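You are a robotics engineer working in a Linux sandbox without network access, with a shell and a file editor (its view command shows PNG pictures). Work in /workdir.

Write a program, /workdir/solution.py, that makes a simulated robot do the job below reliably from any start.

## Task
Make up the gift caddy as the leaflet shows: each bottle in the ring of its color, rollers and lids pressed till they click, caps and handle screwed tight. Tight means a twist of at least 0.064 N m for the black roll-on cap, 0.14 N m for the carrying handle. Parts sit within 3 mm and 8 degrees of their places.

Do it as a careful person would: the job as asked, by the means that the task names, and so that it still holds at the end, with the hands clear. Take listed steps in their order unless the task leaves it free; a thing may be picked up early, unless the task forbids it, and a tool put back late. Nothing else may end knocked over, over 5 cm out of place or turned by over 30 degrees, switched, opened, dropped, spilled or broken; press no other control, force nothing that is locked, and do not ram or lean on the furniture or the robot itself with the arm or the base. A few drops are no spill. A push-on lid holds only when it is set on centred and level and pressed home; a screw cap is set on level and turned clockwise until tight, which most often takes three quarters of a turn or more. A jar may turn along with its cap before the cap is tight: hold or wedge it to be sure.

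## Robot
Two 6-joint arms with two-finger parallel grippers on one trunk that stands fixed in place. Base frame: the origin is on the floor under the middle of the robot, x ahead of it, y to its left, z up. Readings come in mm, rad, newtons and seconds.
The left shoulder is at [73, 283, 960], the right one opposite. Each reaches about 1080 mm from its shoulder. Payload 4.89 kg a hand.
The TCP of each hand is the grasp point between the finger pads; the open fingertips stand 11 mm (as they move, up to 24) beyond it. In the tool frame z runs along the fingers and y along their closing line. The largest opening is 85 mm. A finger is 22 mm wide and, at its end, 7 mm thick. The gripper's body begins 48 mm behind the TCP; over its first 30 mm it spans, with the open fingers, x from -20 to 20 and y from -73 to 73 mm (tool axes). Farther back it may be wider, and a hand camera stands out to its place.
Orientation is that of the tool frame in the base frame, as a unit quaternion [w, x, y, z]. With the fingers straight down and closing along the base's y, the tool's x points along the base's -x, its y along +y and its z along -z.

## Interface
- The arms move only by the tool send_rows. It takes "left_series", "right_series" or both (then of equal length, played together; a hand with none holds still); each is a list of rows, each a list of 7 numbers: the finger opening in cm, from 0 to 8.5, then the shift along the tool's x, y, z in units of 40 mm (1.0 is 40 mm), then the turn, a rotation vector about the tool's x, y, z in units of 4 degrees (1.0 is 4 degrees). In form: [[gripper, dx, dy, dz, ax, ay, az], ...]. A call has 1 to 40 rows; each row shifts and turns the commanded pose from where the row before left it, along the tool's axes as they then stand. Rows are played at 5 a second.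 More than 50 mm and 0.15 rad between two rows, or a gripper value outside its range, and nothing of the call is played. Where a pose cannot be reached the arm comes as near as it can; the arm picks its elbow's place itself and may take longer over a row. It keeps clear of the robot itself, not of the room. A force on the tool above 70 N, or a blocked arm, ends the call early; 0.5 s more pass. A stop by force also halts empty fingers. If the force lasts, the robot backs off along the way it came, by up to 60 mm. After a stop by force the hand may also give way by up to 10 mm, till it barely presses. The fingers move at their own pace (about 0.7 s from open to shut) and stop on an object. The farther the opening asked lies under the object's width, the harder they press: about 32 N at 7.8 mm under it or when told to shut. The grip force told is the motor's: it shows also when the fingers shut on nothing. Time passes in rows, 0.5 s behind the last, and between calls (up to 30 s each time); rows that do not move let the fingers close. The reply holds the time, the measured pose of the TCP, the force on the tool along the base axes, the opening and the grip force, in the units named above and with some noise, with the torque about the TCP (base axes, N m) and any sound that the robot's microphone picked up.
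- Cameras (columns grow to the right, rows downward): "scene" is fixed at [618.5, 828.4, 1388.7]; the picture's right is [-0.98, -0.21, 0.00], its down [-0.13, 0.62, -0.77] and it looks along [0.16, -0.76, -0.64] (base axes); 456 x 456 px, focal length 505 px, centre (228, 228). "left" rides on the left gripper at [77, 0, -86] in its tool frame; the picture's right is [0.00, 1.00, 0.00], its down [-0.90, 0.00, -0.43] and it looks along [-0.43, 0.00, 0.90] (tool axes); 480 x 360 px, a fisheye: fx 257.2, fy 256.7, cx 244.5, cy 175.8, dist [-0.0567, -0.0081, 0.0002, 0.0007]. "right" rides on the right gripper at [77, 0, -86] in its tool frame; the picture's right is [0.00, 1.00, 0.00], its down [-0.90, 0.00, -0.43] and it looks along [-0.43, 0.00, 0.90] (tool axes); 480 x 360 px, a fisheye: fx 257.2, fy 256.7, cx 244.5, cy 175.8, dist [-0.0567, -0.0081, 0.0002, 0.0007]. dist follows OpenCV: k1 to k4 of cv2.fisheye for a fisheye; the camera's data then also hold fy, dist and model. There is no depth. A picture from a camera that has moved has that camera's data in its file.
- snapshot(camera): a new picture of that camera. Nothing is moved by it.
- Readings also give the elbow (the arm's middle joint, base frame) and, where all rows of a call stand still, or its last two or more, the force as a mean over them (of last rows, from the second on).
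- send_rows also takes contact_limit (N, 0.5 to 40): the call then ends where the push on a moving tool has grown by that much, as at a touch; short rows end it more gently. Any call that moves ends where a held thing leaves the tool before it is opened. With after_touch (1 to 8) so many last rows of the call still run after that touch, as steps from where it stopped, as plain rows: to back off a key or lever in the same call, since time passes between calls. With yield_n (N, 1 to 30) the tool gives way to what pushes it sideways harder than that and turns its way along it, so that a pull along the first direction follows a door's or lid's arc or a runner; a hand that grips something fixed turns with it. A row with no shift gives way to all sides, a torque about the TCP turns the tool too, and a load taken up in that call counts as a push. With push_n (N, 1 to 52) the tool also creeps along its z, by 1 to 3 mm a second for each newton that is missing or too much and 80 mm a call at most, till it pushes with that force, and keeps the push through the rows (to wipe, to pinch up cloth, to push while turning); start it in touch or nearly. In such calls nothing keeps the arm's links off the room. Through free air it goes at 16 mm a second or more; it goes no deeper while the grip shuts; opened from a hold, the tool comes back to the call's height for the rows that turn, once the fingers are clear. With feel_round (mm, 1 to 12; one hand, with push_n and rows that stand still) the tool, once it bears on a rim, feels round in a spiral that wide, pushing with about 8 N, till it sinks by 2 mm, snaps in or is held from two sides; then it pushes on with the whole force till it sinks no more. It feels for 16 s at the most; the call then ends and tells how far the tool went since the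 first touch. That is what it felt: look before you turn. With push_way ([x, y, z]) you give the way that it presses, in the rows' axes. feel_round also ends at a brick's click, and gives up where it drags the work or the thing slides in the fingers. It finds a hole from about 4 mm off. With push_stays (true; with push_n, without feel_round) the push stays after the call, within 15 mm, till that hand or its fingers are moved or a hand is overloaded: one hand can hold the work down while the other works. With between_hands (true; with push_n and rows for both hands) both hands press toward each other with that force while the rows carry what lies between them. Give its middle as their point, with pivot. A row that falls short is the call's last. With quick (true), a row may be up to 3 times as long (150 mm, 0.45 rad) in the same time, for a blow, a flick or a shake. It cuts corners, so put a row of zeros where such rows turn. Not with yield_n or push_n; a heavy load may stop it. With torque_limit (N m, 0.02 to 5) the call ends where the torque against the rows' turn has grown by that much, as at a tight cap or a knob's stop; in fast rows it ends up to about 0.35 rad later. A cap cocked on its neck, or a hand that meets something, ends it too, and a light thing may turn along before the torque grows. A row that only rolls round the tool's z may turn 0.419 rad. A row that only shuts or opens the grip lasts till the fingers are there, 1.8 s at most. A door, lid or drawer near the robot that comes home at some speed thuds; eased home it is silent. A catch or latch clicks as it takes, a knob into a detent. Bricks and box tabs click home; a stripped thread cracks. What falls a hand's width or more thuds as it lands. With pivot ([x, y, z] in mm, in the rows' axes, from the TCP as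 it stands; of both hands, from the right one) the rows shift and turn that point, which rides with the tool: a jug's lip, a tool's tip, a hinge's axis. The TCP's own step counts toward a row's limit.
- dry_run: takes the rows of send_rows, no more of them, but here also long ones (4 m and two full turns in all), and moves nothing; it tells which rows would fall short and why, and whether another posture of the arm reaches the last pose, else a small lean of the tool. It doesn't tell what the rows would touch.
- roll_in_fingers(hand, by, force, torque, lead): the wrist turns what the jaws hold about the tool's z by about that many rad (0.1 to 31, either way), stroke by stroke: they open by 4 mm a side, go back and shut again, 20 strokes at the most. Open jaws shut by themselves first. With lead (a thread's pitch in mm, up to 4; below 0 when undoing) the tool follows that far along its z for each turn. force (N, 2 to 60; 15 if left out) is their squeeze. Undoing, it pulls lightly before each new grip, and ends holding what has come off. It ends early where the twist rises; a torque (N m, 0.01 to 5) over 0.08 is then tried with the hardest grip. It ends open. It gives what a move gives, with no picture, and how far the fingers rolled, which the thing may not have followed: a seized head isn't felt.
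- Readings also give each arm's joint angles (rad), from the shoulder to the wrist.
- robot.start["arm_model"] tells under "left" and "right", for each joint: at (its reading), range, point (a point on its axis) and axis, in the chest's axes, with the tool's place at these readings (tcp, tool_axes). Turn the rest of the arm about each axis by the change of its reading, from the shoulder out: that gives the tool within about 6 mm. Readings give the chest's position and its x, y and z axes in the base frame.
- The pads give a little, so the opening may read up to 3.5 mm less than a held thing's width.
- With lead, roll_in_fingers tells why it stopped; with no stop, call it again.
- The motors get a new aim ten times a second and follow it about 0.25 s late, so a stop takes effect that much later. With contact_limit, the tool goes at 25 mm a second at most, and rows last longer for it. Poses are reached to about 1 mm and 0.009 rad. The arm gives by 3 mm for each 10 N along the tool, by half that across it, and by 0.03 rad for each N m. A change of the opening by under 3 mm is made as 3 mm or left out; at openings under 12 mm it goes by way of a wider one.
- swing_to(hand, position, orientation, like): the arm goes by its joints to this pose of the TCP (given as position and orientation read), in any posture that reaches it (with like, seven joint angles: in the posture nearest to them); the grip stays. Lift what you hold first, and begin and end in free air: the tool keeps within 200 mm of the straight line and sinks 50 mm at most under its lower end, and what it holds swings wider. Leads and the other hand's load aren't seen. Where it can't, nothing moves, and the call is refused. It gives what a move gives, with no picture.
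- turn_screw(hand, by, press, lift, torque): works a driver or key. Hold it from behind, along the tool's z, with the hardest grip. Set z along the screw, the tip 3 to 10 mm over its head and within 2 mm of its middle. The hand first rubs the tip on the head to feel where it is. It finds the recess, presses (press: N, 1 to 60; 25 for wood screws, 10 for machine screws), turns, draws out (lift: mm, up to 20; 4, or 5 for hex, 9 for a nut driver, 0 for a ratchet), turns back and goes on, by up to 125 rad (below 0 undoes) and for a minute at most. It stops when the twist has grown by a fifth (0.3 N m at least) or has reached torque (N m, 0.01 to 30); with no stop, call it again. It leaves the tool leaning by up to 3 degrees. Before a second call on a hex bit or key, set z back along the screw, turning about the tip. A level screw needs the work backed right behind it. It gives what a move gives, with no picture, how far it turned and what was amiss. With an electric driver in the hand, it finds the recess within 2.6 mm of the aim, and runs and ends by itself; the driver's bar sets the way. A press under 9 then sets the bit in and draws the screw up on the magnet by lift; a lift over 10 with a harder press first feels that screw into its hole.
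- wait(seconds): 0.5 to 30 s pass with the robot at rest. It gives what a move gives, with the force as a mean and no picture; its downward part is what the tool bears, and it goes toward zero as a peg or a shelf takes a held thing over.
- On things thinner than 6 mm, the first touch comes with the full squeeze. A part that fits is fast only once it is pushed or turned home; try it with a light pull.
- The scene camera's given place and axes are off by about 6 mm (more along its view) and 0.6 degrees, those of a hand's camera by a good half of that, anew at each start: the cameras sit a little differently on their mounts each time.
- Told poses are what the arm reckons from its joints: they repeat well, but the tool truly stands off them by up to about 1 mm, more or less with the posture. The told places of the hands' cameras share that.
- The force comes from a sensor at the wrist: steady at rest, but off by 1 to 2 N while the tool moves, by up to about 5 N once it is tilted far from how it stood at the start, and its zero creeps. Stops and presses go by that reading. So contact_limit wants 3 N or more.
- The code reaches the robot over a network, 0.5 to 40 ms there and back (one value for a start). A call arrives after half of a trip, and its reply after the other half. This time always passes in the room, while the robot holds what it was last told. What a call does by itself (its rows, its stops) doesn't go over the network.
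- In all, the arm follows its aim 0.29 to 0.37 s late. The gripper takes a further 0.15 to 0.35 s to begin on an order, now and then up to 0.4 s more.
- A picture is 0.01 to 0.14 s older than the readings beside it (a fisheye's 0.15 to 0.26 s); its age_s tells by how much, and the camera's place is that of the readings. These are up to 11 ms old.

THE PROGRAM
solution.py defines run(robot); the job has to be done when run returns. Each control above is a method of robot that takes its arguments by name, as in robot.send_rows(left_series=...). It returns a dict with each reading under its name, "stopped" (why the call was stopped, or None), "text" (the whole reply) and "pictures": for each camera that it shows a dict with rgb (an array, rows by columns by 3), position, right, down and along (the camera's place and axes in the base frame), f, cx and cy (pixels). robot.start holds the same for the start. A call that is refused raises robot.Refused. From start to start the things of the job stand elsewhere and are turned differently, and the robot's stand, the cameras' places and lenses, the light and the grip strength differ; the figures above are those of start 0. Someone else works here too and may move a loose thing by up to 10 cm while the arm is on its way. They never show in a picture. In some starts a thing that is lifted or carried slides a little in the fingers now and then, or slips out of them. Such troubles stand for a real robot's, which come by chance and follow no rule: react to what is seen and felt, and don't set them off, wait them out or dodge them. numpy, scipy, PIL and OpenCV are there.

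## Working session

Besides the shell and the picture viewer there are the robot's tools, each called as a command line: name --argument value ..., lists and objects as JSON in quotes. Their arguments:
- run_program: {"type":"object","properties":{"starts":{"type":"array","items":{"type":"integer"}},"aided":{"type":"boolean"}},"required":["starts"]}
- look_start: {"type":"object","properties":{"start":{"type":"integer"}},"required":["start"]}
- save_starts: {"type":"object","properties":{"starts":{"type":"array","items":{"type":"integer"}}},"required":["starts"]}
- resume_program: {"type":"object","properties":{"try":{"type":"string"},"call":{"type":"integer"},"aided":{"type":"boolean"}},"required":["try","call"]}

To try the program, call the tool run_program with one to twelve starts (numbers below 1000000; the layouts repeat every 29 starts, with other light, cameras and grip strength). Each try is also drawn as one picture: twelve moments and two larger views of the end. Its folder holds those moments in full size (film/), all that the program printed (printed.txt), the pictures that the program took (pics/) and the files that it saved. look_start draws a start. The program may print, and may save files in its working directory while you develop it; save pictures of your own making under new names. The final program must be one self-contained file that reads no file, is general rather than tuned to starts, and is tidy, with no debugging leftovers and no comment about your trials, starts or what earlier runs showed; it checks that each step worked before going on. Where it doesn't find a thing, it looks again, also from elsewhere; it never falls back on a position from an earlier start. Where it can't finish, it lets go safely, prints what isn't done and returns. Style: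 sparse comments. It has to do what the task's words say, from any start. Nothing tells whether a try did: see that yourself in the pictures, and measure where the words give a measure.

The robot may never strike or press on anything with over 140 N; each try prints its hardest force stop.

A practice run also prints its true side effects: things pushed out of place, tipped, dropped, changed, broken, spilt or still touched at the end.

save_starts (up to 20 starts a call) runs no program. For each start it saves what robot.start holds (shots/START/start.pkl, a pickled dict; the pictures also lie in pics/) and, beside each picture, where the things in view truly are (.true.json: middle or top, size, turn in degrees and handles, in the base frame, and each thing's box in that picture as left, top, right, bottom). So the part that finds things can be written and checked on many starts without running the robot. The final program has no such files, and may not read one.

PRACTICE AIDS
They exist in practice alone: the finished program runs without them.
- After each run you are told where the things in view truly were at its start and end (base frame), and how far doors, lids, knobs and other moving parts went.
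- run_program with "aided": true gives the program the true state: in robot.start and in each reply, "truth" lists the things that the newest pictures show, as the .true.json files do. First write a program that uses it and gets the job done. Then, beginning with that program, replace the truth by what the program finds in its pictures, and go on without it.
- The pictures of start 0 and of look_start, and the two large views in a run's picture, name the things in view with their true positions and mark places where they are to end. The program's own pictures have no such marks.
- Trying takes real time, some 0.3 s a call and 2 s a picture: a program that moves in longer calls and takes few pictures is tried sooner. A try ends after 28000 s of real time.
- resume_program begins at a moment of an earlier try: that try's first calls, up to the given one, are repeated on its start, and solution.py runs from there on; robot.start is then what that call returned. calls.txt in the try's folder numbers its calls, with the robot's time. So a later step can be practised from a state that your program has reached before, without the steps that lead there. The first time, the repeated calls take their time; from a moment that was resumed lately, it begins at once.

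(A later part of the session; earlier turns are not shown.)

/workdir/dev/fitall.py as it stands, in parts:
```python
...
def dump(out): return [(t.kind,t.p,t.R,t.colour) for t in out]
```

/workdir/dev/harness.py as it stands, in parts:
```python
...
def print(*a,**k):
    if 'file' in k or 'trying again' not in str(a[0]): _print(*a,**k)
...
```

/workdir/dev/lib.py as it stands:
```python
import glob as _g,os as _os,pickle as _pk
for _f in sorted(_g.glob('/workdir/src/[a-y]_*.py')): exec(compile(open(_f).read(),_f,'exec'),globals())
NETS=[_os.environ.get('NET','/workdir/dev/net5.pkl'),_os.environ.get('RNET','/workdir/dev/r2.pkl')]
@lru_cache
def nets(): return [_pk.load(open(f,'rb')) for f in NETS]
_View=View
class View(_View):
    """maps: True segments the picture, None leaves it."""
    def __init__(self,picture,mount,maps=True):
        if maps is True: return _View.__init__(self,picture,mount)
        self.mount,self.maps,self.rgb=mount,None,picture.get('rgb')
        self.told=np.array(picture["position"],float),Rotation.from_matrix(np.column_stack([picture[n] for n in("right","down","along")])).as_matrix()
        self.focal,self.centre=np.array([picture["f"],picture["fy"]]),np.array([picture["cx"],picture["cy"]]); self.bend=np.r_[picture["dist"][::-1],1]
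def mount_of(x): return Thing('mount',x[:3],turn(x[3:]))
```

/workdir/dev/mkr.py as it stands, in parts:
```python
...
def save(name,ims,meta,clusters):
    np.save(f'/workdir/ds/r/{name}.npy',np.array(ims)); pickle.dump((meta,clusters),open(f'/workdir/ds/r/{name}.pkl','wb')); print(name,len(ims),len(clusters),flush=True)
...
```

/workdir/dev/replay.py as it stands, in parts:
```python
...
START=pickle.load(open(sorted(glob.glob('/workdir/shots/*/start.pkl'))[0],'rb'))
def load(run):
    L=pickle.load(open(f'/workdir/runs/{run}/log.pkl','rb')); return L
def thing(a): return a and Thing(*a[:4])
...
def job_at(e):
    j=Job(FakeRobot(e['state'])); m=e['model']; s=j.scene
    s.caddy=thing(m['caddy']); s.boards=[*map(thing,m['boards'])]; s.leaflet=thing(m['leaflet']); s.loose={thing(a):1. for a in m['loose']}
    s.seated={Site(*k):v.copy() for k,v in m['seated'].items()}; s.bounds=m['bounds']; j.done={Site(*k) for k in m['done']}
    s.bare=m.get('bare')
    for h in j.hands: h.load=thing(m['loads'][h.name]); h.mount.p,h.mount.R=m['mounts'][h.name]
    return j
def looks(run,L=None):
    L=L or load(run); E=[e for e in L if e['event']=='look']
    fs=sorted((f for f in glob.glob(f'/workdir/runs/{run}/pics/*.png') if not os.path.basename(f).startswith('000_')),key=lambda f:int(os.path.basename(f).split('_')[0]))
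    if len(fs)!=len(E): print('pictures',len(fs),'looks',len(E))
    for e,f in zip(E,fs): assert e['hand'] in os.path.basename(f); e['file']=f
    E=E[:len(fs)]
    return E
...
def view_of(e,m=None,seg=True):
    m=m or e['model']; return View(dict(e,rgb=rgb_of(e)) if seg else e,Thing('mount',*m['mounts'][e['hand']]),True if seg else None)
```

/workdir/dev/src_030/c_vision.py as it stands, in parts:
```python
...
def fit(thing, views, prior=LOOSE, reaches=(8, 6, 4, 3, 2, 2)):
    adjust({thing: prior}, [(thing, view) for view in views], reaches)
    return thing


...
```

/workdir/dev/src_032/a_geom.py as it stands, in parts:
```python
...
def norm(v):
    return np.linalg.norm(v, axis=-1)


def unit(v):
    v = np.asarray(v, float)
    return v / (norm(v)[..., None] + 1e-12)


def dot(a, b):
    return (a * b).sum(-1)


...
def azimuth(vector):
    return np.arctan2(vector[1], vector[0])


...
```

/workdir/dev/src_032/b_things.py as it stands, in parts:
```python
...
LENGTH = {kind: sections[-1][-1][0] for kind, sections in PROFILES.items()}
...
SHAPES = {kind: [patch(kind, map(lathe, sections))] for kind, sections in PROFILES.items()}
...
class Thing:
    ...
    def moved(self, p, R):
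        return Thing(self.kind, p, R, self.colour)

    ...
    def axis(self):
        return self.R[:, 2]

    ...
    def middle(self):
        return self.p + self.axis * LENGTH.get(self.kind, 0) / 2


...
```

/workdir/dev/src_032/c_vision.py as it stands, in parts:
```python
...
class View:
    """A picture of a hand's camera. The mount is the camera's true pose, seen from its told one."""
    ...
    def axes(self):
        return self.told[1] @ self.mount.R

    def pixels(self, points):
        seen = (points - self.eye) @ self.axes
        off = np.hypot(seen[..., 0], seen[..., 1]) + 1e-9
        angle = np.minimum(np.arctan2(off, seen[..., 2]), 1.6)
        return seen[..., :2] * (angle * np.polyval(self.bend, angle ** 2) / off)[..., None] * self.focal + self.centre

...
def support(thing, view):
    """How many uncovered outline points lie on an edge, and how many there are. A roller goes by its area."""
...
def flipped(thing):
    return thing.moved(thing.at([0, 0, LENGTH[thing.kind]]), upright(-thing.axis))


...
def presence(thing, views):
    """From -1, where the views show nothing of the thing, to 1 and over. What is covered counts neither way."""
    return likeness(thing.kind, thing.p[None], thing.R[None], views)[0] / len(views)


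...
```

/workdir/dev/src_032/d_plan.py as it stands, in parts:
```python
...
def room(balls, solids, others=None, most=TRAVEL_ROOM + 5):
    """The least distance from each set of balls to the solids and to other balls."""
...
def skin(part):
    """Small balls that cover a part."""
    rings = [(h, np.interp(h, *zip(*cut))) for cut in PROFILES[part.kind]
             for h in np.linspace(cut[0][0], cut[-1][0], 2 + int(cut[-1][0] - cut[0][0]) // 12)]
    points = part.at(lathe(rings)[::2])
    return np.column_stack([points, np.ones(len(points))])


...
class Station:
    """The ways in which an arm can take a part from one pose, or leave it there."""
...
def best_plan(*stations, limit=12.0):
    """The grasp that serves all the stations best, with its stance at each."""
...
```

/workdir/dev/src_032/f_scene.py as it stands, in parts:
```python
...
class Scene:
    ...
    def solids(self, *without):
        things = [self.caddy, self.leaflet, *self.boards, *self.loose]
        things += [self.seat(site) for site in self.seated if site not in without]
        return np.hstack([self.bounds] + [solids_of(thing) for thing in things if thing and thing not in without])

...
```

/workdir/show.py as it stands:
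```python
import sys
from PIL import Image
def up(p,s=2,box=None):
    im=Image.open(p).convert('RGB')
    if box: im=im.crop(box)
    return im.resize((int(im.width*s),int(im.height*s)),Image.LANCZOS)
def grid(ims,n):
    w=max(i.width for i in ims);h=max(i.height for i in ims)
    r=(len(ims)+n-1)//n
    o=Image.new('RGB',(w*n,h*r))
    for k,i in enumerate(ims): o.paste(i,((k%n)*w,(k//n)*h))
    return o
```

View /workdir/v/a.png

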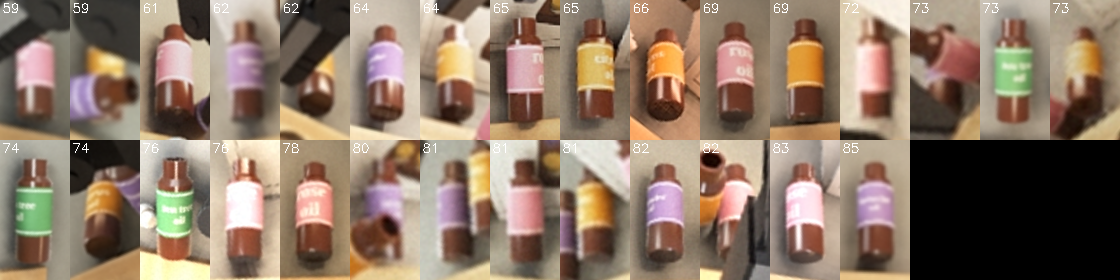

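```bash
cd /workdir/dev; export OPENBLAS_NUM_THREADS=1; sed -n 60,100p train.py; cat > lyb2.py <<'E'
# lying (or held) things of the run labels, cropped so that the labelled top points up
from review import undump
from replay import *
from show import grid
import sys
kind=sys.argv[1]; ims=[]; pic0=dict(START['pictures']['left']); held=len(sys.argv)>2
for f in sorted(glob.glob('/workdir/ds/b/*.info')):
    I=pickle.load(open(f,'rb')); cl=[]
    for x in I:
        v=View(pic0,Thing('mount',*x['view'][1:]),None); v.told=x['view'][0]
        for a in x['things']:
            t=Thing(*a[:4])
            if t.kind!=kind or a[4] or t.axis[2]>.8 or dot(unit(t.middle-v.eye),v.axes[:,2])<.8: continue
            c=norm(v.eye-t.middle)*(1+2*abs(dot(unit(v.eye-t.middle),t.axis)))
            for C in cl:
                if norm(C[0][1].middle-t.middle)<3 and dot(C[0][1].axis,t.axis)>.9: C.append((c,t,v,x['file'])); break
            else: cl.append([(c,t,v,x['file'])])
    for C in cl:
        _,t,v,fn=min(C,key=lambda a:a[0]); z=unit(t.middle-v.eye); y=-unit(t.axis-z*dot(t.axis,z)); x=np.cross(y,z); L=LENGTH[kind]*.7
        gy=(np.arange(140)+.5-70)/70*L; gx=(np.arange(70)+.5-35)/70*L
        im=cv2.remap(np.array(Image.open(fn).convert('RGB')),v.pixels(t.middle+gx[None,:,None]*x+gy[:,None,None]*y).astype(np.float32),None,cv2.INTER_CUBIC)
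        cv2.putText(im,f.split('start')[1][:-5]+' n%d'%len(C),(2,12),0,.4,(255,255,255),1); ims.append(Image.fromarray(im))
grid(ims,18).save('/workdir/v/a.png'); print(len(ims))
E
python lyb2.py bottle
```

```text
        sp=m['spots']
        c=sp[rng.integers(len(sp))]+rng.uniform(-55,55,2) if len(sp) and rng.random()<.8 else rng.uniform([40,40],[440,320])
        k=np.exp(rng.uniform(-.2,.3)); an=rng.normal(0,.15) if rng.random()<.7 else rng.uniform(-3.2,3.2); fl=rng.choice([-1,1])
        A=np.array([[np.cos(an)*fl,-np.sin(an)],[np.sin(an)*fl,np.cos(an)]])/k; c=np.clip(c,[55,55],[425,305]); M=np.c_[A,c-A@[CROP/2,CROP/2]]
        x=cv2.warpAffine(np.ascontiguousarray(a[...,:3]),M,(CROP,CROP),flags=cv2.WARP_INVERSE_MAP|(cv2.INTER_CUBIC if rng.random()<.7 else cv2.INTER_LINEAR),borderValue=(0,0,0)).astype(f32)/255
        code=cv2.warpAffine(np.ascontiguousarray(a[...,3]),M,(CROP,CROP),flags=cv2.WARP_INVERSE_MAP|cv2.INTER_NEAREST,borderValue=255)
        if rng.random()<.3: x=cv2.GaussianBlur(x,(0,0),rng.uniform(.4,1.))
        g=x.mean(2,keepdims=True); x=np.clip(g+(x-g)*f32(rng.uniform(.8,1.2)),0,1)**f32(np.exp(rng.normal(0,.12)))
        x=x*(np.exp(rng.normal(0,.04,3)+rng.normal(0,.16))).astype(f32)+rng.standard_normal(x.shape,f32)*f32(rng.uniform(0,.015))
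        Y=m['y'];Wt=m['wt']; q=[code[a::2,b::2] for a in(0,1) for b in(0,1)]
        y=Y[q[0]]+Y[q[1]]+Y[q[2]]+Y[q[3]]; w=np.minimum(Wt[q[0]],Wt[q[3]])
        return np.clip(x,0,1)*f32(255/64)-2,y*f32(.25),w.astype(f32)
def ns(G):
    X=G/(np.linalg.norm(G)+1e-12); t=X.shape[0]>X.shape[1]; X=X.T if t else X
    for _ in range(5): A=X@X.T; X=3.4445*X+(-4.775*A+2.0315*A@A)@X
    return X.T if t else X
if __name__=='__main__':
    out,secs,lr,start=sys.argv[1],float(sys.argv[2]),float(sys.argv[3]),sys.argv[4]; D=Data(sys.argv[5:]); seed=int(time.time())
    P=init(np.random.default_rng(0)) if start=='-' else pickle.load(open(start,'rb')); rngs=[np.random.default_rng([seed,k]) for k in range(2)]
    M=[[np.zeros_like(a) for a in l] for l in P]; V=[[np.zeros_like(a) for a in l] for l in P]; pool=ThreadPoolExecutor(2); t0=time.time(); it=0; acc=np.zeros((2,NC)); nxt=0
    def work(k):
        tot=None
        for _ in range(3):
            r=grads(P,*map(np.stack,zip(*[D.sample(rngs[k]) for _ in range(2)])))
            tot=r if tot is None else ([[a+b for a,b in zip(u,v)] for u,v in zip(tot[0],r[0])],tot[1]+r[1],tot[2]+r[2])
        return tot
    while (f:=(time.time()-t0)/secs)<1:
        R=list(pool.map(work,(0,1))); it+=1; a=lr*min(it/40,1,(1-f)*1.5+.01)
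        G=[[u+v for u,v in zip(x,y)] for x,y in zip(R[0][0],R[1][0])]; nrm=np.sqrt(sum((g**2).sum() for l in G for g in l)); avg=nrm if it==1 else .98*avg+.02*min(nrm,2*avg); sc=f32(min(1,1.5*avg/nrm))
        for i,l in enumerate(P):
            for j in(0,1):
                g=G[i][j]*sc; M[i][j]+=.08*(g-M[i][j])
                if j==0 and i<len(P)-1: l[0]*=f32(1-a*.03); l[0]-=f32(a)*ns(.92*M[i][0]+.08*g).astype(f32)
                else: V[i][j]+=.01*(g*g-V[i][j]); l[j]-=f32(a*.3)*M[i][j]/(np.sqrt(V[i][j]/(1-.99**it))+1e-9)
        acc+=np.array([R[0][1]+R[1][1],R[0][2]+R[1][2]])
        if f>nxt: nxt+=.1; print(it,'%.2f'%f,' '.join('%.0f'%v for v in 1000*acc[0]/(acc[1]+1)),flush=True); acc[:]=0; pickle.dump(P,open(out,'wb'))
    print(it,' '.join('%.0f'%v for v in 1000*acc[0]/(acc[1]+1))); pickle.dump(P,open(out,'wb'))
56
```

View /workdir/v/a.png

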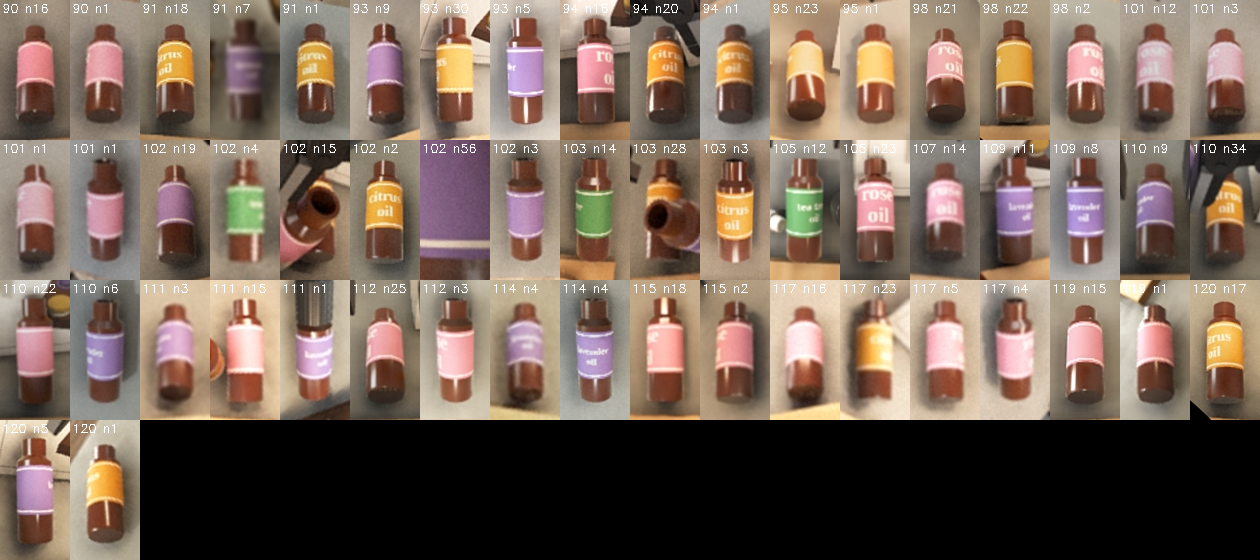

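```bash
cd /workdir/dev; export OPENBLAS_NUM_THREADS=1; cat > flips.py <<'E'
import sys
from replay import *
def parts(th,V):
    S=SHAPES[th.kind]; out=[]
    for v in V:
        g,c=support(th,v); out.append((g,c,presence(th,[v])))
    return np.array(out)
rows=[]
for run in sorted(r for r in os.listdir('/workdir/runs') if r[:3] in sys.argv[2:]):
    L=load(run); E=looks(run,L)
    for i,e in enumerate(L):
        if e['event']!='pick': continue
        part=thing(e['part'])
        if part.kind=='roller' or part.kind=='bottle' and part.axis[2]>.9: continue
        V=[view_of(x) for x in [x for x in L[:i] if x['event']=='look'][-3:]]
        a,b=fit(part.moved(part.p,part.R),V[:2]),fit(flipped(part),V[:2])
        rows.append((run[-3:],round(e['t']),part.kind,part.axis[2],parts(a,V),parts(b,V)))
pickle.dump(rows,open(sys.argv[1],'wb'))
E
(NET=net6.pkl python flips.py fl_a.pkl 031 &  NET=net6.pkl python flips.py fl_b.pkl 032; wait)
cat > flips2.py <<'E'
import pickle,numpy as np
R=pickle.load(open('fl_a.pkl','rb'))+pickle.load(open('fl_b.pkl','rb'))
def ag(a): return a[:,0].sum()/(a[:,1].sum()+6)
for k in('bottle','cap','pot','lid','dipper','handle'):
    r=[(ag(a[:2])-ag(b[:2])+(a[:2,2].mean()-b[:2,2].mean())/2,ag(a[:2])-ag(b[:2]),ag(a[2:])-ag(b[2:]),(a[2,2]-b[2,2])/2,s,t,z) for s,t,kk,z,a,b in R if kk==k]
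    print(k,len(r),np.percentile([x[0] for x in r],[5,25,50]).round(2))
    for x in sorted(r)[:6]: print('   merit %.2f agree %.2f third %.2f %.2f %s@%d z %.1f'%x)
E
python flips2.py
```

```text
bottle 42 [0.1  0.16 0.39]
   merit -0.06 agree 0.09 third 0.09 -0.07 131@481 z 0.0
   merit 0.02 agree -0.08 third -0.33 -0.18 131@324 z -0.0
   merit 0.10 agree 0.14 third 0.14 0.07 132@158 z 0.0
   merit 0.12 agree 0.14 third 0.09 0.09 115@249 z 0.0
   merit 0.12 agree -0.05 third -0.09 -0.10 127@384 z 0.0
   merit 0.13 agree 0.15 third 0.11 -0.04 130@273 z 0.0
cap 94 [0.24 0.58 0.61]
   merit -0.02 agree -0.04 third -0.03 0.06 121@941 z 0.0
   merit -0.01 agree -0.05 third -0.02 0.07 117@1376 z 0.0
   merit 0.13 agree 0.10 third -0.02 0.09 128@1016 z 0.0
   merit 0.17 agree 0.12 third -0.00 -0.01 121@1088 z 0.0
   merit 0.23 agree 0.13 third -0.01 0.02 115@1064 z 0.0
   merit 0.24 agree 0.19 third -0.04 -0.09 118@1078 z 0.0
pot 72 [0.16 0.17 0.18]
   merit 0.16 agree 0.01 third -0.00 0.15 120@1367 z 1.0
   merit 0.16 agree 0.01 third 0.03 0.15 113@1319 z 1.0
   merit 0.16 agree 0.01 third 0.03 0.15 128@1149 z 1.0
   merit 0.16 agree 0.01 third 0.02 0.15 125@1360 z 1.0
   merit 0.16 agree 0.01 third 0.03 0.15 133@1268 z 1.0
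   merit 0.16 agree 0.02 third 0.03 0.15 134@1618 z 1.0
lid 74 [0.7  0.72 0.73]
   merit 0.67 agree 0.37 third 0.36 0.30 116@1446 z 1.0
   merit 0.69 agree 0.39 third 0.33 0.30 114@2086 z 1.0
   merit 0.69 agree 0.40 third 0.36 0.30 117@1703 z 1.0
   merit 0.70 agree 0.41 third 0.41 0.30 115@1461 z 1.0
   merit 0.70 agree 0.40 third 0.37 0.30 116@1505 z 1.0
   merit 0.70 agree 0.40 third 0.33 0.30 131@2253 z 1.0
dipper 24 [0.62 0.65 0.69]
   merit 0.59 agree 0.34 third 0.52 0.33 127@3380 z 1.0
   merit 0.62 agree 0.46 third 0.63 0.28 125@1704 z 1.0
   merit 0.63 agree 0.38 third 0.37 0.26 126@1606 z 1.0
   merit 0.63 agree 0.41 third 0.46 0.28 114@2181 z 1.0
   merit 0.64 agree 0.40 third 0.57 0.38 128@1491 z 1.0
   merit 0.64 agree 0.39 third 0.43 0.29 115@1578 z 1.0
handle 28 [0.34 0.37 0.42]
   merit 0.28 agree 0.23 third 0.22 0.05 130@1904 z 0.0
   merit 0.33 agree 0.30 third 0.26 0.04 123@1657 z 0.0
   merit 0.34 agree 0.29 third 0.41 0.08 120@1633 z 0.0
   merit 0.35 agree 0.35 third 0.43 0.04 124@1973 z 0.1
   merit 0.36 agree 0.30 third 0.47 0.06 131@2356 z 0.1
   merit 0.36 agree 0.29 third 0.35 0.12 133@1679 z 0.1
```

```bash
cd /workdir; cat src/d_plan.py
```

```text
# ---------------------------------------------------------------- planning

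SOLID = np.dtype([("p", "f4", 3), ("R", "f4", (3, 3)), ("half", "f4", 3), ("round", "?"), ("extent", "f4", 3)])
Grasp = namedtuple("Grasp", "p R width cost")
Stance = namedtuple("Stance", "cost p R opening")
Plan = namedtuple("Plan", "cost grasp stances")
Strokes = namedtuple("Strokes", "cost grasp first last")

# Where the pads may close on a part: from height, to height, width.
GRIPS = {
    "bottle": [(0, 57, 26)], "roller": [(8, 17.5, 16)], "cap": [(0, 31, 25.6)], "pot": [(0, 35, 44)],
    "lid": [(0, 12, 49.5)], "dipper": [(63.5, 84.5, 22), (0, 62, 9.2)], "handle": [(17, 112, 12), (118, 131, 31)],
}
STANDOFF, HOVER, TRAVEL_ROOM, STROKE_PLAY = 55.0, 40.0, 20.0, 10.0
CRUISE, LOADED_CRUISE = TABLE + 105, TABLE + 45
SPINS = turn(UP * (np.arange(24) * np.pi / 12)[:, None])


def solid(p, R, half, is_round=False):
    return np.array([(p, R, half, is_round, abs(R) @ half)], SOLID)


def box(low, high):
    return solid(np.add(low, high) / 2, np.eye(3), np.subtract(high, low) / 2)


def solids_of(thing):
    def post(at, low, high, radius):
        return solid(thing.at([*at, (low + high) / 2]), thing.R, [radius, radius, (high - low) / 2], True)

    if thing.kind in PARTS:
        return np.hstack([post((0, 0), cut[0][0], cut[-1][0], max(r for _, r in cut)) for cut in PROFILES[thing.kind]])
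    if thing.kind == "leaflet":
        x, z = LEAFLET[1]
        R = thing.R @ turn([0, np.arctan2(x, z), 0])
        return solid(thing.at([x / 2, 0, z / 2]) + R[:, 0] * 34, R, [40, LEAFLET_HALF_WIDTH + 12, np.hypot(x, z) / 2 + 12])
    size = CADDY_SIZE if thing.kind == "caddy" else BOARD_SIZE
    return np.hstack([solid(thing.p, thing.R, size)] + [
        post(at, size[2], size[2] + height, radius) for at, radius, height in STANDS.get(thing.kind, ())])


def room(balls, solids, others=None, most=TRAVEL_ROOM + 5):
    """The least distance from each set of balls to the solids and to other balls."""
    flat = np.ascontiguousarray(balls.reshape(-1, 4).T, np.float32)
    centres, radii = flat[:3], flat[3]
    low, high = (centres - radii).min(1) - most, (centres + radii).max(1) + most
    least = radii + most
    for p, R, half, is_round, _ in solids[((solids["p"] + solids["extent"] > low)
                                           & (solids["p"] - solids["extent"] < high)).all(1)]:
        off = abs(R.T @ centres - (p @ R)[:, None])
        if is_round:
            off[1] = np.sqrt(off[0] ** 2 + off[1] ** 2)
            off, half = off[1:], half[1:]
        off = np.maximum(off - half[:, None], 0)
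        least = np.minimum(least, np.sqrt((off * off).sum(0)))
    if others is not None:
        near = others[((others[:, :3] + others[:, 3:] > low) & (others[:, :3] - others[:, 3:] < high)).all(1)]
        if len(near):
            least = np.minimum(least, (cdist(centres.T, near[:, :3]) - near[:, 3]).min(1))
    return (least - radii).reshape(balls.shape[:-1]).min(-1)


def skin(part):
    """Small balls that cover a part."""
    rings = [(h, np.interp(h, *zip(*cut))) for cut in PROFILES[part.kind]
             for h in np.linspace(cut[0][0], cut[-1][0], 2 + int(cut[-1][0] - cut[0][0]) // 12)]
    points = part.at(lathe(rings)[::2])
    return np.column_stack([points, np.ones(len(points))])


def sweep_room(arm, p, R, sweep, solids, others=None):
    """The room along short straight moves, each (opening, back along the tool, up), and the joints' margin."""
    at = np.array([p - R[..., 2] * back + UP * up for _, back, up in sweep])
    q, margin = arm.joints(at, np.broadcast_to(R, at.shape + (3,)))
    hand = np.array([carry(hand_balls(round(opening)), here, R) for (opening, _, _), here in zip(sweep, at)])
    groups = hand[..., :-BODY_BALLS, :], hand[..., -BODY_BALLS:, :], arm.balls(q)
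    return np.min([room(balls, solids, others, 8) for balls in groups], (0, 1)), margin.min(0)


def strain(clear, margin):
    """A cost that grows as the room or the joints' margin shrinks."""
    cost = 2 / np.clip(clear + 0.5, 0.1, 8) + 0.05 / np.clip(margin + 0.02, 0.01, 0.3)
    return np.where((clear > 0.4) & (margin > 0.01), cost, np.inf)


@lru_cache
def grasps(kind):
    """Tool poses in the part's frame. Each stands for all its turns about the part's axis."""
    found, own = {}, solids_of(Thing(kind, np.zeros(3), np.eye(3)))
    for low, high, width in GRIPS[kind]:
        tip, line = fingertip(width), np.arange(low, high, 0.25)[:, None] * UP
        for lean in rad(np.arange(-180, 180, 15)):
            R = downward(0, lean)
            shallow = (width / 2 - 1.8 - PAD_HALF_WIDTH * abs(np.cos(lean))) / max(abs(np.sin(lean)), 0.1)
            heights = np.arange(low - 3, high + 5, max(2, (high - low) / 8))
            for depth, height in itertools.product({np.clip(shallow, -6, 12), 6, 12}, heights):
                p = UP * height - R[:, 2] * (tip - depth)
                x, _, z = ((line - p) @ R).T
                contact = np.sum((abs(x) < PAD_HALF_WIDTH) & (z < tip) & (z > tip - PAD_LENGTH)) / 4
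                if contact > 6.5 and room(carry(hand_balls(round(width) + 3), p, R), own) > 0.8:
                    cost = 10 / min(contact, 22) + abs(height - LENGTH[kind] / 2) / 200
                    found[lean, *np.round(p)] = Grasp(p, R, width, cost)
    return [*found.values(), *pinches(kind)]


def pinches(kind):
    """Grasps from end to end or on the slant, to get a short part out of a corner."""
    corners = np.array([(0, side * r, h) for cut in PROFILES[kind] for h, r in cut for side in (-1, 1)])
    for slant in rad([30, 45, 60, 90] if kind == "roller" else [90] * (LENGTH[kind] < 40)):
        tilted = turn([slant, 0, 0])
        reach = corners @ tilted[:, 1]
        ends, width = corners[[reach.argmin(), reach.argmax()]], round(np.ptp(reach))
        middle = ends.mean(0) if slant < 1.5 else UP * LENGTH[kind] / 2
        for lean, aside in itertools.product(np.arange(12 if slant < 1.5 else 1) * np.pi / 6, (-6, -3, 0, 3, 6)):
            R = tilted @ turn([0, lean, 0])
            depth = min(RADIUS[kind] - 2.5, 12)
            yield Grasp(middle + R @ [aside, 0, depth - fingertip(width)], R, width, 3.5 - slant + abs(aside) / 6)


def grasp_of(load, width):
    """The grasp by which a hand holds its load, which is given in the tool's frame."""
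    return Grasp(-load.p @ load.R, load.R.T, width, 0.0)


class Station:
    """The ways in which an arm can take a part from one pose, or leave it there."""

    def __init__(self, arm, part, solids, choice=None, others=None, rise=HOVER):
        self.arm, self.solids, self.others, self.rise, self.known = arm, solids, others, rise, {}
        self.grasps = choice or grasps(part.kind)
        spins = part.R @ SPINS
        self.p = part.p + np.einsum("sij,gj->gsi", spins, [grasp.p for grasp in self.grasps])
        self.R = spins @ np.array([grasp.R for grasp in self.grasps])[:, None]
        self.ease, self.least = np.full((2, *self.p.shape[:2]), np.inf)
        widths = np.array([[grasp.width] for grasp in self.grasps])
        for width in np.unique(widths):
            able = (widths == width) & (self.R[..., 2, 2] < -0.15)
            p, R, balls = self.p[able], self.R[able], hand_balls(round(width))
            if able.any():
                q, margin = arm.joints(p, R)
                tips = balls[(balls[:, 2] > fingertip(width) - 8) & (balls[:, 0] != 0)]
                clear = np.minimum(room(carry(tips, p, R), solids, most=8), room(carry(balls[-3:], p, R), solids, most=8))
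                snags = sum((norm(p - at) < 12) & ((R * axes).sum((1, 2)) > 2.8) for at, axes in arm.snags)
                self.ease[able] = 2 * (1 + R[:, 2, 2]) + 0.05 * abs(q[:, 5]) + 1.5 * snags
                self.least[able] = self.ease[able] + strain(clear, margin)

    def stance(self, index):
        """The best way to stand with one grasp, if there is any."""
        if index not in self.known:
            width, best, order = self.grasps[index].width, None, np.argsort(self.least[index])
            for spins in np.split(order, 6):
                spins = spins[self.least[index, spins] < (best.cost - 0.1 if best else np.inf)]
                if not len(spins):
                    break
                p, R = self.p[index, spins], self.R[index, spins]
                shut = self.check(p, R, [(width, 0, self.rise * f) for f in (0, 0.35, 1)])
                for play in (18, 10, 5) if np.isfinite(strain(*shut)).any() else ():
                    clear, margin = np.minimum(shut, self.check(p, R, [
                        (width + play, back, 0) for back in (0, 12, 28, STANDOFF)]))
                    costs = self.ease[index, spins] + strain(np.minimum(clear, play / 2), margin)
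                    i = costs.argmin()
                    if costs[i] < (best.cost if best else np.inf):
                        best = Stance(costs[i], p[i], R[i], width + play)
            self.known[index] = best
        return self.known[index]

    def check(self, p, R, sweep):
        return sweep_room(self.arm, p, R, sweep, self.solids, self.others)


def best_plan(*stations, limit=12.0):
    """The grasp that serves all the stations best, with its stance at each."""
    bounds = sum(station.least.min(1) for station in stations) + [grasp.cost for grasp in stations[0].grasps]
    best = None
    for count, index in enumerate(np.argsort(bounds)):
        if bounds[index] + 0.01 * count >= limit:
            break
        if all(station.stance(index) for station in stations):
            grasp, stances = stations[0].grasps[index], [station.stance(index) for station in stations]
            cost = grasp.cost + sum(stance.cost for stance in stances)
            if cost < limit:
                best, limit = Plan(cost, grasp, stances), cost
    return best


def resting_poses(part, spot):
    """The ways in which a part can be left on a spot of the table."""
    kind = part.kind
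    standing = [part.moved(spot, np.eye(3))] * (kind not in ("dipper", "handle"))
    return standing + slanted_poses(part, spot, 0)


def slanted_poses(part, spot, slope):
    """The part, touching a spot of the table, with its axis at a slope towards each of eight sides."""
    poses = [part.moved(spot, upright(axis)) for axis in sights(slope, *np.arange(8) * np.pi / 4)]
    return [pose.moved(pose.p + np.r_[(spot - pose.middle)[:2], spot[2] - skin(pose)[:, 2].min()], pose.R) for pose in poses]


def holds(arm, bottle, solids):
    """The stances in which a hand can hold a seated bottle from the side, the best first."""
    width, found = GRIPS["bottle"][0][2], []
    for lean, height in itertools.product(rad([50, 56, 62, 68, -62, -70, -78, -86]), (36, 46)):
        R = SPINS @ downward(0, lean)
        p = bottle.at(UP * height) - R[..., 2] * (fingertip(width) - 10)
        sweep = [(width, 0, 0)] + [(width + STROKE_PLAY, back, 0) for back in (0, 12, 28, STANDOFF)]
        costs = strain(*sweep_room(arm, p, R, sweep, solids)) + R[:, 2, 2] ** 2
        found += [Stance(*stance, width + STROKE_PLAY) for stance in zip(costs, p, R) if np.isfinite(stance[0])]
    return sorted(found, key=lambda stance: stance.cost)


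def presses(kind):
    """Poses of the shut fingertips on the middle of a part's top."""
    found = []
    for lean in rad([0, 10, -10, 20, -20, 30, -30]):
        R = downward(0, lean)
        edge = -np.sign(R[2, 0]) * (kind == "lid" and lean != 0) * PAD_HALF_WIDTH
        found.append(Grasp(UP * LENGTH[kind] - R @ [edge, 0, fingertip(0)], R, 0, 3 * abs(lean)))
    return found


def spun(grasp, foot, angle):
    """The tool's pose for a grasp on an upright part, turned about its axis."""
    spin = turn(UP * angle)
    return foot + spin @ grasp.p, spin @ grasp.R


def strokes(arm, part, solids, hindrances):
    """For each set of balls to keep clear of, the best strokes, clockwise from the first angle to the last."""
    angles = -np.arange(48) * np.pi / 24
    spins, ways = part.R @ turn(UP * angles[:, None]), []
    low, high, width = GRIPS[part.kind][-1]
    sweep = [(width, 0, -5), (width + STROKE_PLAY, 0, 0), (width + STROKE_PLAY, 0, HOVER)]
    for lean in rad([0, 8, -8, 15, -15, 23, -23, 30, -30]):
        R = downward(0, lean)
        depth = min(high - low + 3, 20)
        grasp = Grasp(UP * (high - depth) - R[:, 2] * (fingertip(width) - 3 * abs(lean)), R, width, 4 * abs(lean))
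        p, R = part.p + spins @ grasp.p, spins @ grasp.R
        ways.append((grasp, p, R, *sweep_room(arm, p, R, sweep, solids)))
    for others in hindrances:
        best = Strokes(np.inf, None, 0, 0)
        for grasp, p, R, clear, margin in ways:
            able, clear = np.isfinite(strain(clear - 2, margin - 0.02)), clear.copy()
            if able.any() and grasp.cost < best.cost:
                clear[able] = np.minimum(clear[able], sweep_room(arm, p[able], R[able], sweep[:2], solids[:0], others)[0] - 1)
                costs = np.tile(strain(clear - 2, margin - 0.02), 2)
                for count in (3, 4, 6, 9, 12, 16, 22, 30, 40):
                    worst = grasp.cost + 16 / count + sliding_window_view(costs, count + 1).max(1)[:48]
                    if worst.min() < best.cost:
                        first = angles[worst.argmin()]
                        best = Strokes(worst.min(), grasp, first, first + count * angles[1])
        yield best


def lookouts(arm, target, distances):
    """Tool poses whose camera sees the target clear of the fingers, with their eyes and joints."""
    yaw, pitch, distance = np.array(list(itertools.product(
        np.arange(16) * np.pi / 8, rad(np.arange(-60, 76, 15)), distances))).T
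    R = turn(UP * yaw[:, None]) @ turn([0, -1, 0] * pitch[:, None]) @ downward()
    lean = CAMERA_LEAN - rad(6)
    eye = target - R @ [-np.sin(lean), 0, np.cos(lean)] * distance[:, None]
    p = eye - R @ CAMERA_AT
    q, margin = arm.joints(p, R)
    able = margin > 0.06
    return p[able], R[able], eye[able], q[able]


def legs(arm, stops):
    return [np.linspace(a, b, 2 + int(max(abs(b - a).max() / 0.04, norm(arm.pose(a)[0] - arm.pose(b)[0]) / 12)))
            for a, b in zip(stops, stops[1:]) if abs(b - a).max() > 1e-4]


def route(arm, start, goal, balls, solids, others, cruise):
    """Legs of joint angles from one pose to another. The balls are given in the tool frame."""
    def measure(q):
        p, R = arm.pose(q)
        hand, (solved, margin) = carry(balls, p, R), arm.joints(p, R)
        clear = np.minimum(room(hand, solids, others), room(arm.balls(q), solids, others))
        return p, (hand[..., 2] - hand[..., 3]).min(1), clear, margin - abs(solved - q).max(1)

    def free(stops, rising=0.0):
        """Whether a way keeps its distance. Near its ends it may be as low and as close as they are."""
        p, lowest, clear, margin = measure(np.vstack([stops[0], *legs(arm, stops)]))
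        away = p[:, None] - ends
        floor = (end_lowest + 3 * rising * (norm(away[..., :2]) - 15) - 3).min(1)
        need = (end_clear + rising * norm(away) - 1).min(1)
        return (margin.min() > min(0, *end_margin) - 1e-4 and (lowest >= np.minimum(floor, cruise)).all()
                and (clear >= np.minimum(need, TRAVEL_ROOM)).all())

    def raised(p, R, level):
        places = np.r_[p[:2], level] + unit((arm.base - p) * [1, 1, 0]) * np.arange(0, 120, 10)[:, None]
        q, margin = arm.joints(places, np.tile(R, (len(places), 1, 1)))
        return q[(margin > 0.02).argmax()]

    first, last = arm.joints(*start)[0], arm.joints(*goal)[0]
    ends, end_lowest, end_clear, end_margin = measure(np.array([first, last]))
    tries = [()]
    for level in ends[:, 2].max() + np.array([0, 15, 30, 50, 70, 100, 150, 210]):
        a, b = raised(*start, level), raised(*goal, level)
        tries += [(a,), (b,), (a, b)]
    for rising, vias in itertools.product((0.25, 0), tries):
        if free([first, *vias, last], rising):
            return legs(arm, [first, *vias, last])
    stops = detour(first, last, free)
    return stops and legs(arm, stops)


def detour(first, last, free):
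    """Grows a tree of free steps from either end till the two meet."""
    trees, random = ([[first]], [[last]]), np.random.default_rng()
    for i in range(500):
        aim = first + (last - first) * random.random(6) + random.normal([0, -0.3, 0.3, 0, 0, 0], 0.6)
        path = min(trees[i % 2], key=lambda path: norm(path[-1] - aim))
        path = path + [path[-1] + unit(aim - path[-1]) * random.uniform(0.1, 0.6)]
        if free(path[-2:]):
            trees[i % 2].append(path)
            back = min(trees[1 - i % 2], key=lambda back: norm(back[-1] - path[-1]))
            if free([path[-1], back[-1]]):
                stops = back + path[::-1] if i % 2 else path + back[::-1]
                for k in range(len(stops) - 2, 0, -1):
                    if free([stops[k - 1], stops[k + 1]]):
                        del stops[k]
                return stops
    return None
```

```bash
cd /workdir/dev; cat sl.py; export OPENBLAS_NUM_THREADS=1; for r in 024 030 031; do python sl.py $r 2>&1 | cut -c1-150; done; grep -h -B1 slipped ../runs/032_*/log.txt | grep '#' | cut -c1-220
```

```text
# where slipped parts landed
import sys
from replay import *
for run in sorted(os.listdir('/workdir/runs')):
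    if not any(a in run for a in sys.argv[1:]) or not os.path.exists(f'/workdir/runs/{run}/log.pkl'): continue
    L=load(run)
    for i,e in enumerate(L):
        if e['event']=='trouble' and 'slipped' in e['text']:
            pk=[x for x in L[:i] if x['event']=='pick'][-1]; h=pk['hand']; part=thing(pk['part']); at=np.array(e['state'][h+'_position']); c=thing(e['model']['caddy'])
            known=[thing(a).middle for a in e['model']['loose'] if a[0]==part.kind]+[c.at([*v[:2],v[2]+LENGTH[part.kind]/2]) for k,v in e['model']['seated'].items() if k[0]==part.kind]
            new=[t for x in L[i:i+14] if x['event']=='look' for t in x['truth'] or [] if t['name'].endswith(part.kind) and all(norm(t['centre']-k)>6 for k in known)]
            print(run,'%.0f'%e['t'],'+%.0f'%(e['t']-pk['t']),part.kind,'from',part.middle.round(),'hand',at.round(),'->',new and (new[-1]['centre'],new[-1].get('tilt'),'caddy frame',c.local(np.array(new[-1]['centre'])).round()))
024_start90 1410 +10 pot from [ 808. -230.  767.] hand [ 808. -230.  834.] -> ([808.0, -232.0, 767.0], 0, 'caddy frame', array([-156., -242.,   26.]))
024_start92 3293 +9 pot from [ 720. -500.  757.] hand [ 715. -499.  809.] -> ([715.0, -500.0, 797.0], 0, 'caddy frame', array([-177.,  403.,   57.]))
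024_start92 3819 +15 pot from [ 720. -260.  767.] hand [ 720. -260.  812.] -> ([720.0, -260.0, 767.0], 0, 'caddy frame', array([-52., 198.,  27.]))
024_start92 5417 +8 handle from [1061. -390.  753.] hand [1004. -389.  800.] -> []
024_start95 284 +10 bottle from [719. 490. 753.] hand [718. 509. 802.] -> ([893.0, -20.0, 827.0], 0, 'caddy frame', array([83., 44., 87.]))
024_start97 314 +10 bottle from [819. 469. 777.] hand [819. 469. 838.] -> ([779.0, 81.0, 828.0], 0, 'caddy frame', array([-28.,  45.,  88.]))
024_start97 712 +20 roller from [790. 143. 748.] hand [800. 397. 878.] -> ([834.0, 308.0, 758.0], 90, 'caddy frame', array([103., 239.,  18.]))
024_start97 2144 +9 handle from [1038. -266.  752.] hand [1018. -281.  802.] -> []
024_start98 2436 +12 handle from [ 789. -251.  762.] hand [ 905. -350.  917.] -> []
030_start101 195 +14 bottle from [982. 147. 753.] hand [991. 194. 872.] -> ([977.0, 150.0, 792.0], 90, 'caddy frame', array([254., 153.,  53.]))
030_start101 1532 +10 cap from [821. 368. 755.] hand [820. 368. 811.] -> ([821.0, 368.0, 795.0], 0, 'caddy frame', array([126., 386.,  56.]))
030_start101 1916 +16 lid from [ 784. -242.  756.] hand [ 781. -220.  893.] -> []
030_start102 1307 +100 roller from [640. 230. 748.] hand [882. -51. 831.] -> ([997.0, 4.0, 748.0], 90, 'caddy frame', array([-68., 156.,   8.]))
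030_start106 419 +14 roller from [839. 198. 749.] hand [836.  60. 936.] -> ([912.0, -99.0, 748.0], 90, 'caddy frame', array([-208.,  137.,    8.]))
030_start109 131 +9 bottle from [762. 450. 753.] hand [774. 450. 798.] -> ([760.0, 453.0, 793.0], 90, 'caddy frame', array([-340.,  372.,   53.]))
031_start114 624 +19 roller from [802. 146. 748.] hand [707. 371. 914.] -> ([835.0, 256.0, 758.0], 90, 'caddy frame', array([ -51., -228.,   18.]))
031_start114 1571 +13 pot from [ 677. -303.  764.] hand [ 716. -219.  936.] -> ([389.0, -237.0, 17.0], 0, 'caddy frame', array([ 404.,  257., -723.]))
031_start121 1386 +12 lid from [ 733. -325.  756.] hand [ 779. -283.  898.] -> []
 565.0    #312 travel l [645.9, 234.5, 825.5] F [0.5, -0.6, 0.0] Tz -0.02 w 14.4  stopped in row 28 (left hand): the held thing left the tool; the comma
 199.6    #107 travel l [824.8, 174.7, 835.6] F [-0.4, -0.2, -0.3] Tz 0.01 w 16.3  stopped in row 9 (left hand): the held thing left the tool; the comman
1191.3    #732 travel l [686.0, 90.9, 817.7] F [0.4, -0.1, 0.8] Tz 0.01 w 8.3 thud stopped in row 14 (left hand): the held thing left the tool; the comma
 361.5    #208 travel l [741.0, 403.9, 897.4] F [1.7, -3.0, -1.4] Tz -0.1 w 8.1 thud stopped in row 9 (left hand): the held thing left the tool; the comman
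1554.1    #954 pick r [729.6, -224.7, 816.6] F [0.51, 0.41, -0.47] Tz -0.01 w 40.5  stopped in row 11 (right hand): the held thing left the tool; the comm
 236.6    #126 travel l [689.0, 444.0, 889.7] F [1.1, 0.8, 0.0] Tz 0.03 w 18.4  stopped in row 5 (left hand): the held thing left the tool; the comman
 541.9    #289 travel l [885.8, 251.1, 861.4] F [2.0, 2.3, 1.7] Tz -0.06 w 7.2  stopped in row 11 (left hand): the held thing left the tool; the comma
 413.0    #230 travel l [785.6, 359.5, 892.4] F [-3.4, -0.8, -1.5] Tz 0.25 w 8.0 thud stopped in row 8 (left hand): the held thing left the tool; the comman
 534.0    #296 travel l [681.6, 261.6, 834.3] F [-1.2, 0.5, -1.0] Tz 0.03 w 8.0  stopped in row 12 (left hand): the held thing left the tool; the comma
```

```bash
cd /workdir/dev; export OPENBLAS_NUM_THREADS=1; cat > ng.py <<'E'
import sys
from replay import *
L=load(sys.argv[1]); e=[e for e in L if e['event']=='trouble' and 'no grasp' in e['text']][0]; j=job_at(e); s=j.scene
print('leaflet',s.leaflet.p.round(1),np.degrees(azimuth(s.leaflet.R[:,0])),'caddy',s.caddy.p,np.degrees(azimuth(s.caddy.R[:,0])))
for p in s.loose: print(p.kind,p.middle.round(1),p.axis.round(2))
part=[p for p in s.loose if p.kind==sys.argv[2]][0]; solids=s.solids(part)
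print('room',room(skin(part)+[0,0,3,0],solids))
for h in j.hands:
    st=Station(h.arm,part,solids); print(h.name,np.isfinite(st.least).sum(),st.least.min(),best_plan(st))
    lf=s.leaflet; s.leaflet=None; st=Station(h.arm,part,s.solids(part)); pl=best_plan(st); print(' no leaflet',np.isfinite(st.least).sum(),pl and (pl.cost,pl.stances[0].R[:,2].round(2))); s.leaflet=lf
E
python ng.py 032_start131 roller; cat drop.py | head -30; ls ../runs/032_start131/film
```

```text
leaflet [1006.2  -34.   740. ] -3.8254771564626697 caddy [838.25002415 -55.44388265 739.90887271] -93.34329194688529
cap [838.3 276.4 765.5] [-0. -0.  1.]
lid [ 649.9 -300.2  746. ] [0. 0. 1.]
pot [ 784.  -486.5  757.5] [0. 0. 1.]
lid [ 732.3 -400.5  756. ] [0. 0. 1.]
pot [ 812.4 -250.3  767.5] [0. 0. 1.]
cap [802.2 375.1 755.5] [ 0. -0.  1.]
lid [ 734.2 -268.4  756. ] [-0.  0.  1.]
cap [860.8 222.6 765.5] [-0.  0.  1.]
pot [ 962.9 -320.7  757.5] [ 0. -0.  1.]
handle [ 884.8 -423.7  759. ] [-0.96 -0.24  0.13]
cap [800.  190.  765.5] [0. 0. 1.]
dipper [ 891.6 -274.3  794.5] [0. 0. 1.]
roller [995.9 -43.4 748. ] [0.88 0.48 0.  ]
room -1.0
left 0 inf None
 no leaflet 1 (np.float64(5.493638715590672), array([ 0.34, -0.62, -0.71]))
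right 0 inf None
 no leaflet 10 (np.float64(2.923452641943455), array([ 0.44,  0.24, -0.87]))
# how often a part that lies somewhere at random can be fetched
import sys,time,fake
from fake import *
rng=np.random.default_rng(int(sys.argv[1])); out=Counter()
for n in range(int(sys.argv[2])):
    st=int(rng.integers(58,86)); j=setup(st); s=j.scene; j.sweep=lambda *a:[]; j.circle=lambda *a:[]; j.survey()
    k=int(rng.integers(len(SITES))); site=SITES[k]
    for o in SITES[:k]:
        p=[t for t in s.loose if t.kind==o.kind]; del s.loose[p[rng.integers(len(p))]]; s.seated[o]=np.r_[o.at,SEATS[o.kind].home]
    p=[t for t in s.loose if t.kind==site.kind]; part=p[rng.integers(len(p))]; del s.loose[part]; part.colour=site.colour
    for _ in range(200):
        f=rng.random()**2*.8; xy=part.middle[:2]*(1-f)+s.caddy.p[:2]*f+rng.normal(0,50,2)
        lev=TABLE+10*any((abs(b.local(np.r_[xy,TABLE]))[:2]<BOARD_SIZE[:2]).all() for b in s.boards)
        ax=heading(rng.random()*7) if site.kind not in('pot','lid') else UP
        t=part.moved(np.r_[xy,lev+(RADIUS[site.kind] if ax[2]==0 else LENGTH[site.kind]/2)]-ax*LENGTH[site.kind]/2,upright(ax))
        if xy[0]>600 and room(skin(t)+[0,0,1.5,0],s.solids()[2:])>-.5: break
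    s.loose[t]=1.; t0=time.time()
    try: j.choose([t],site); out[site.kind,'ok']+=1
    except Trouble as e:
        out[site.kind,'no']+=1; print(st,site.kind,t.middle.round(),t.axis.round(1),'caddy',s.caddy.local(t.middle).round(),'room %.0f'%room(skin(t)+[0,0,1.5,0],s.solids(t)[2:][s.solids(t)[2:]['p'][:,2]+s.solids(t)[2:]['extent'][:,2]>lev+3]),'%.0fs'%(time.time()-t0),flush=True)
print(sorted(out.items()))
00_0s.png
01_52s.png
02_114s.png
03_252s.png
04_395s.png
05_628s.png
06_860s.png
07_1062s.png
08_1312s.png
09_1794s.png
10_2207s.png
11_2651s.png
```

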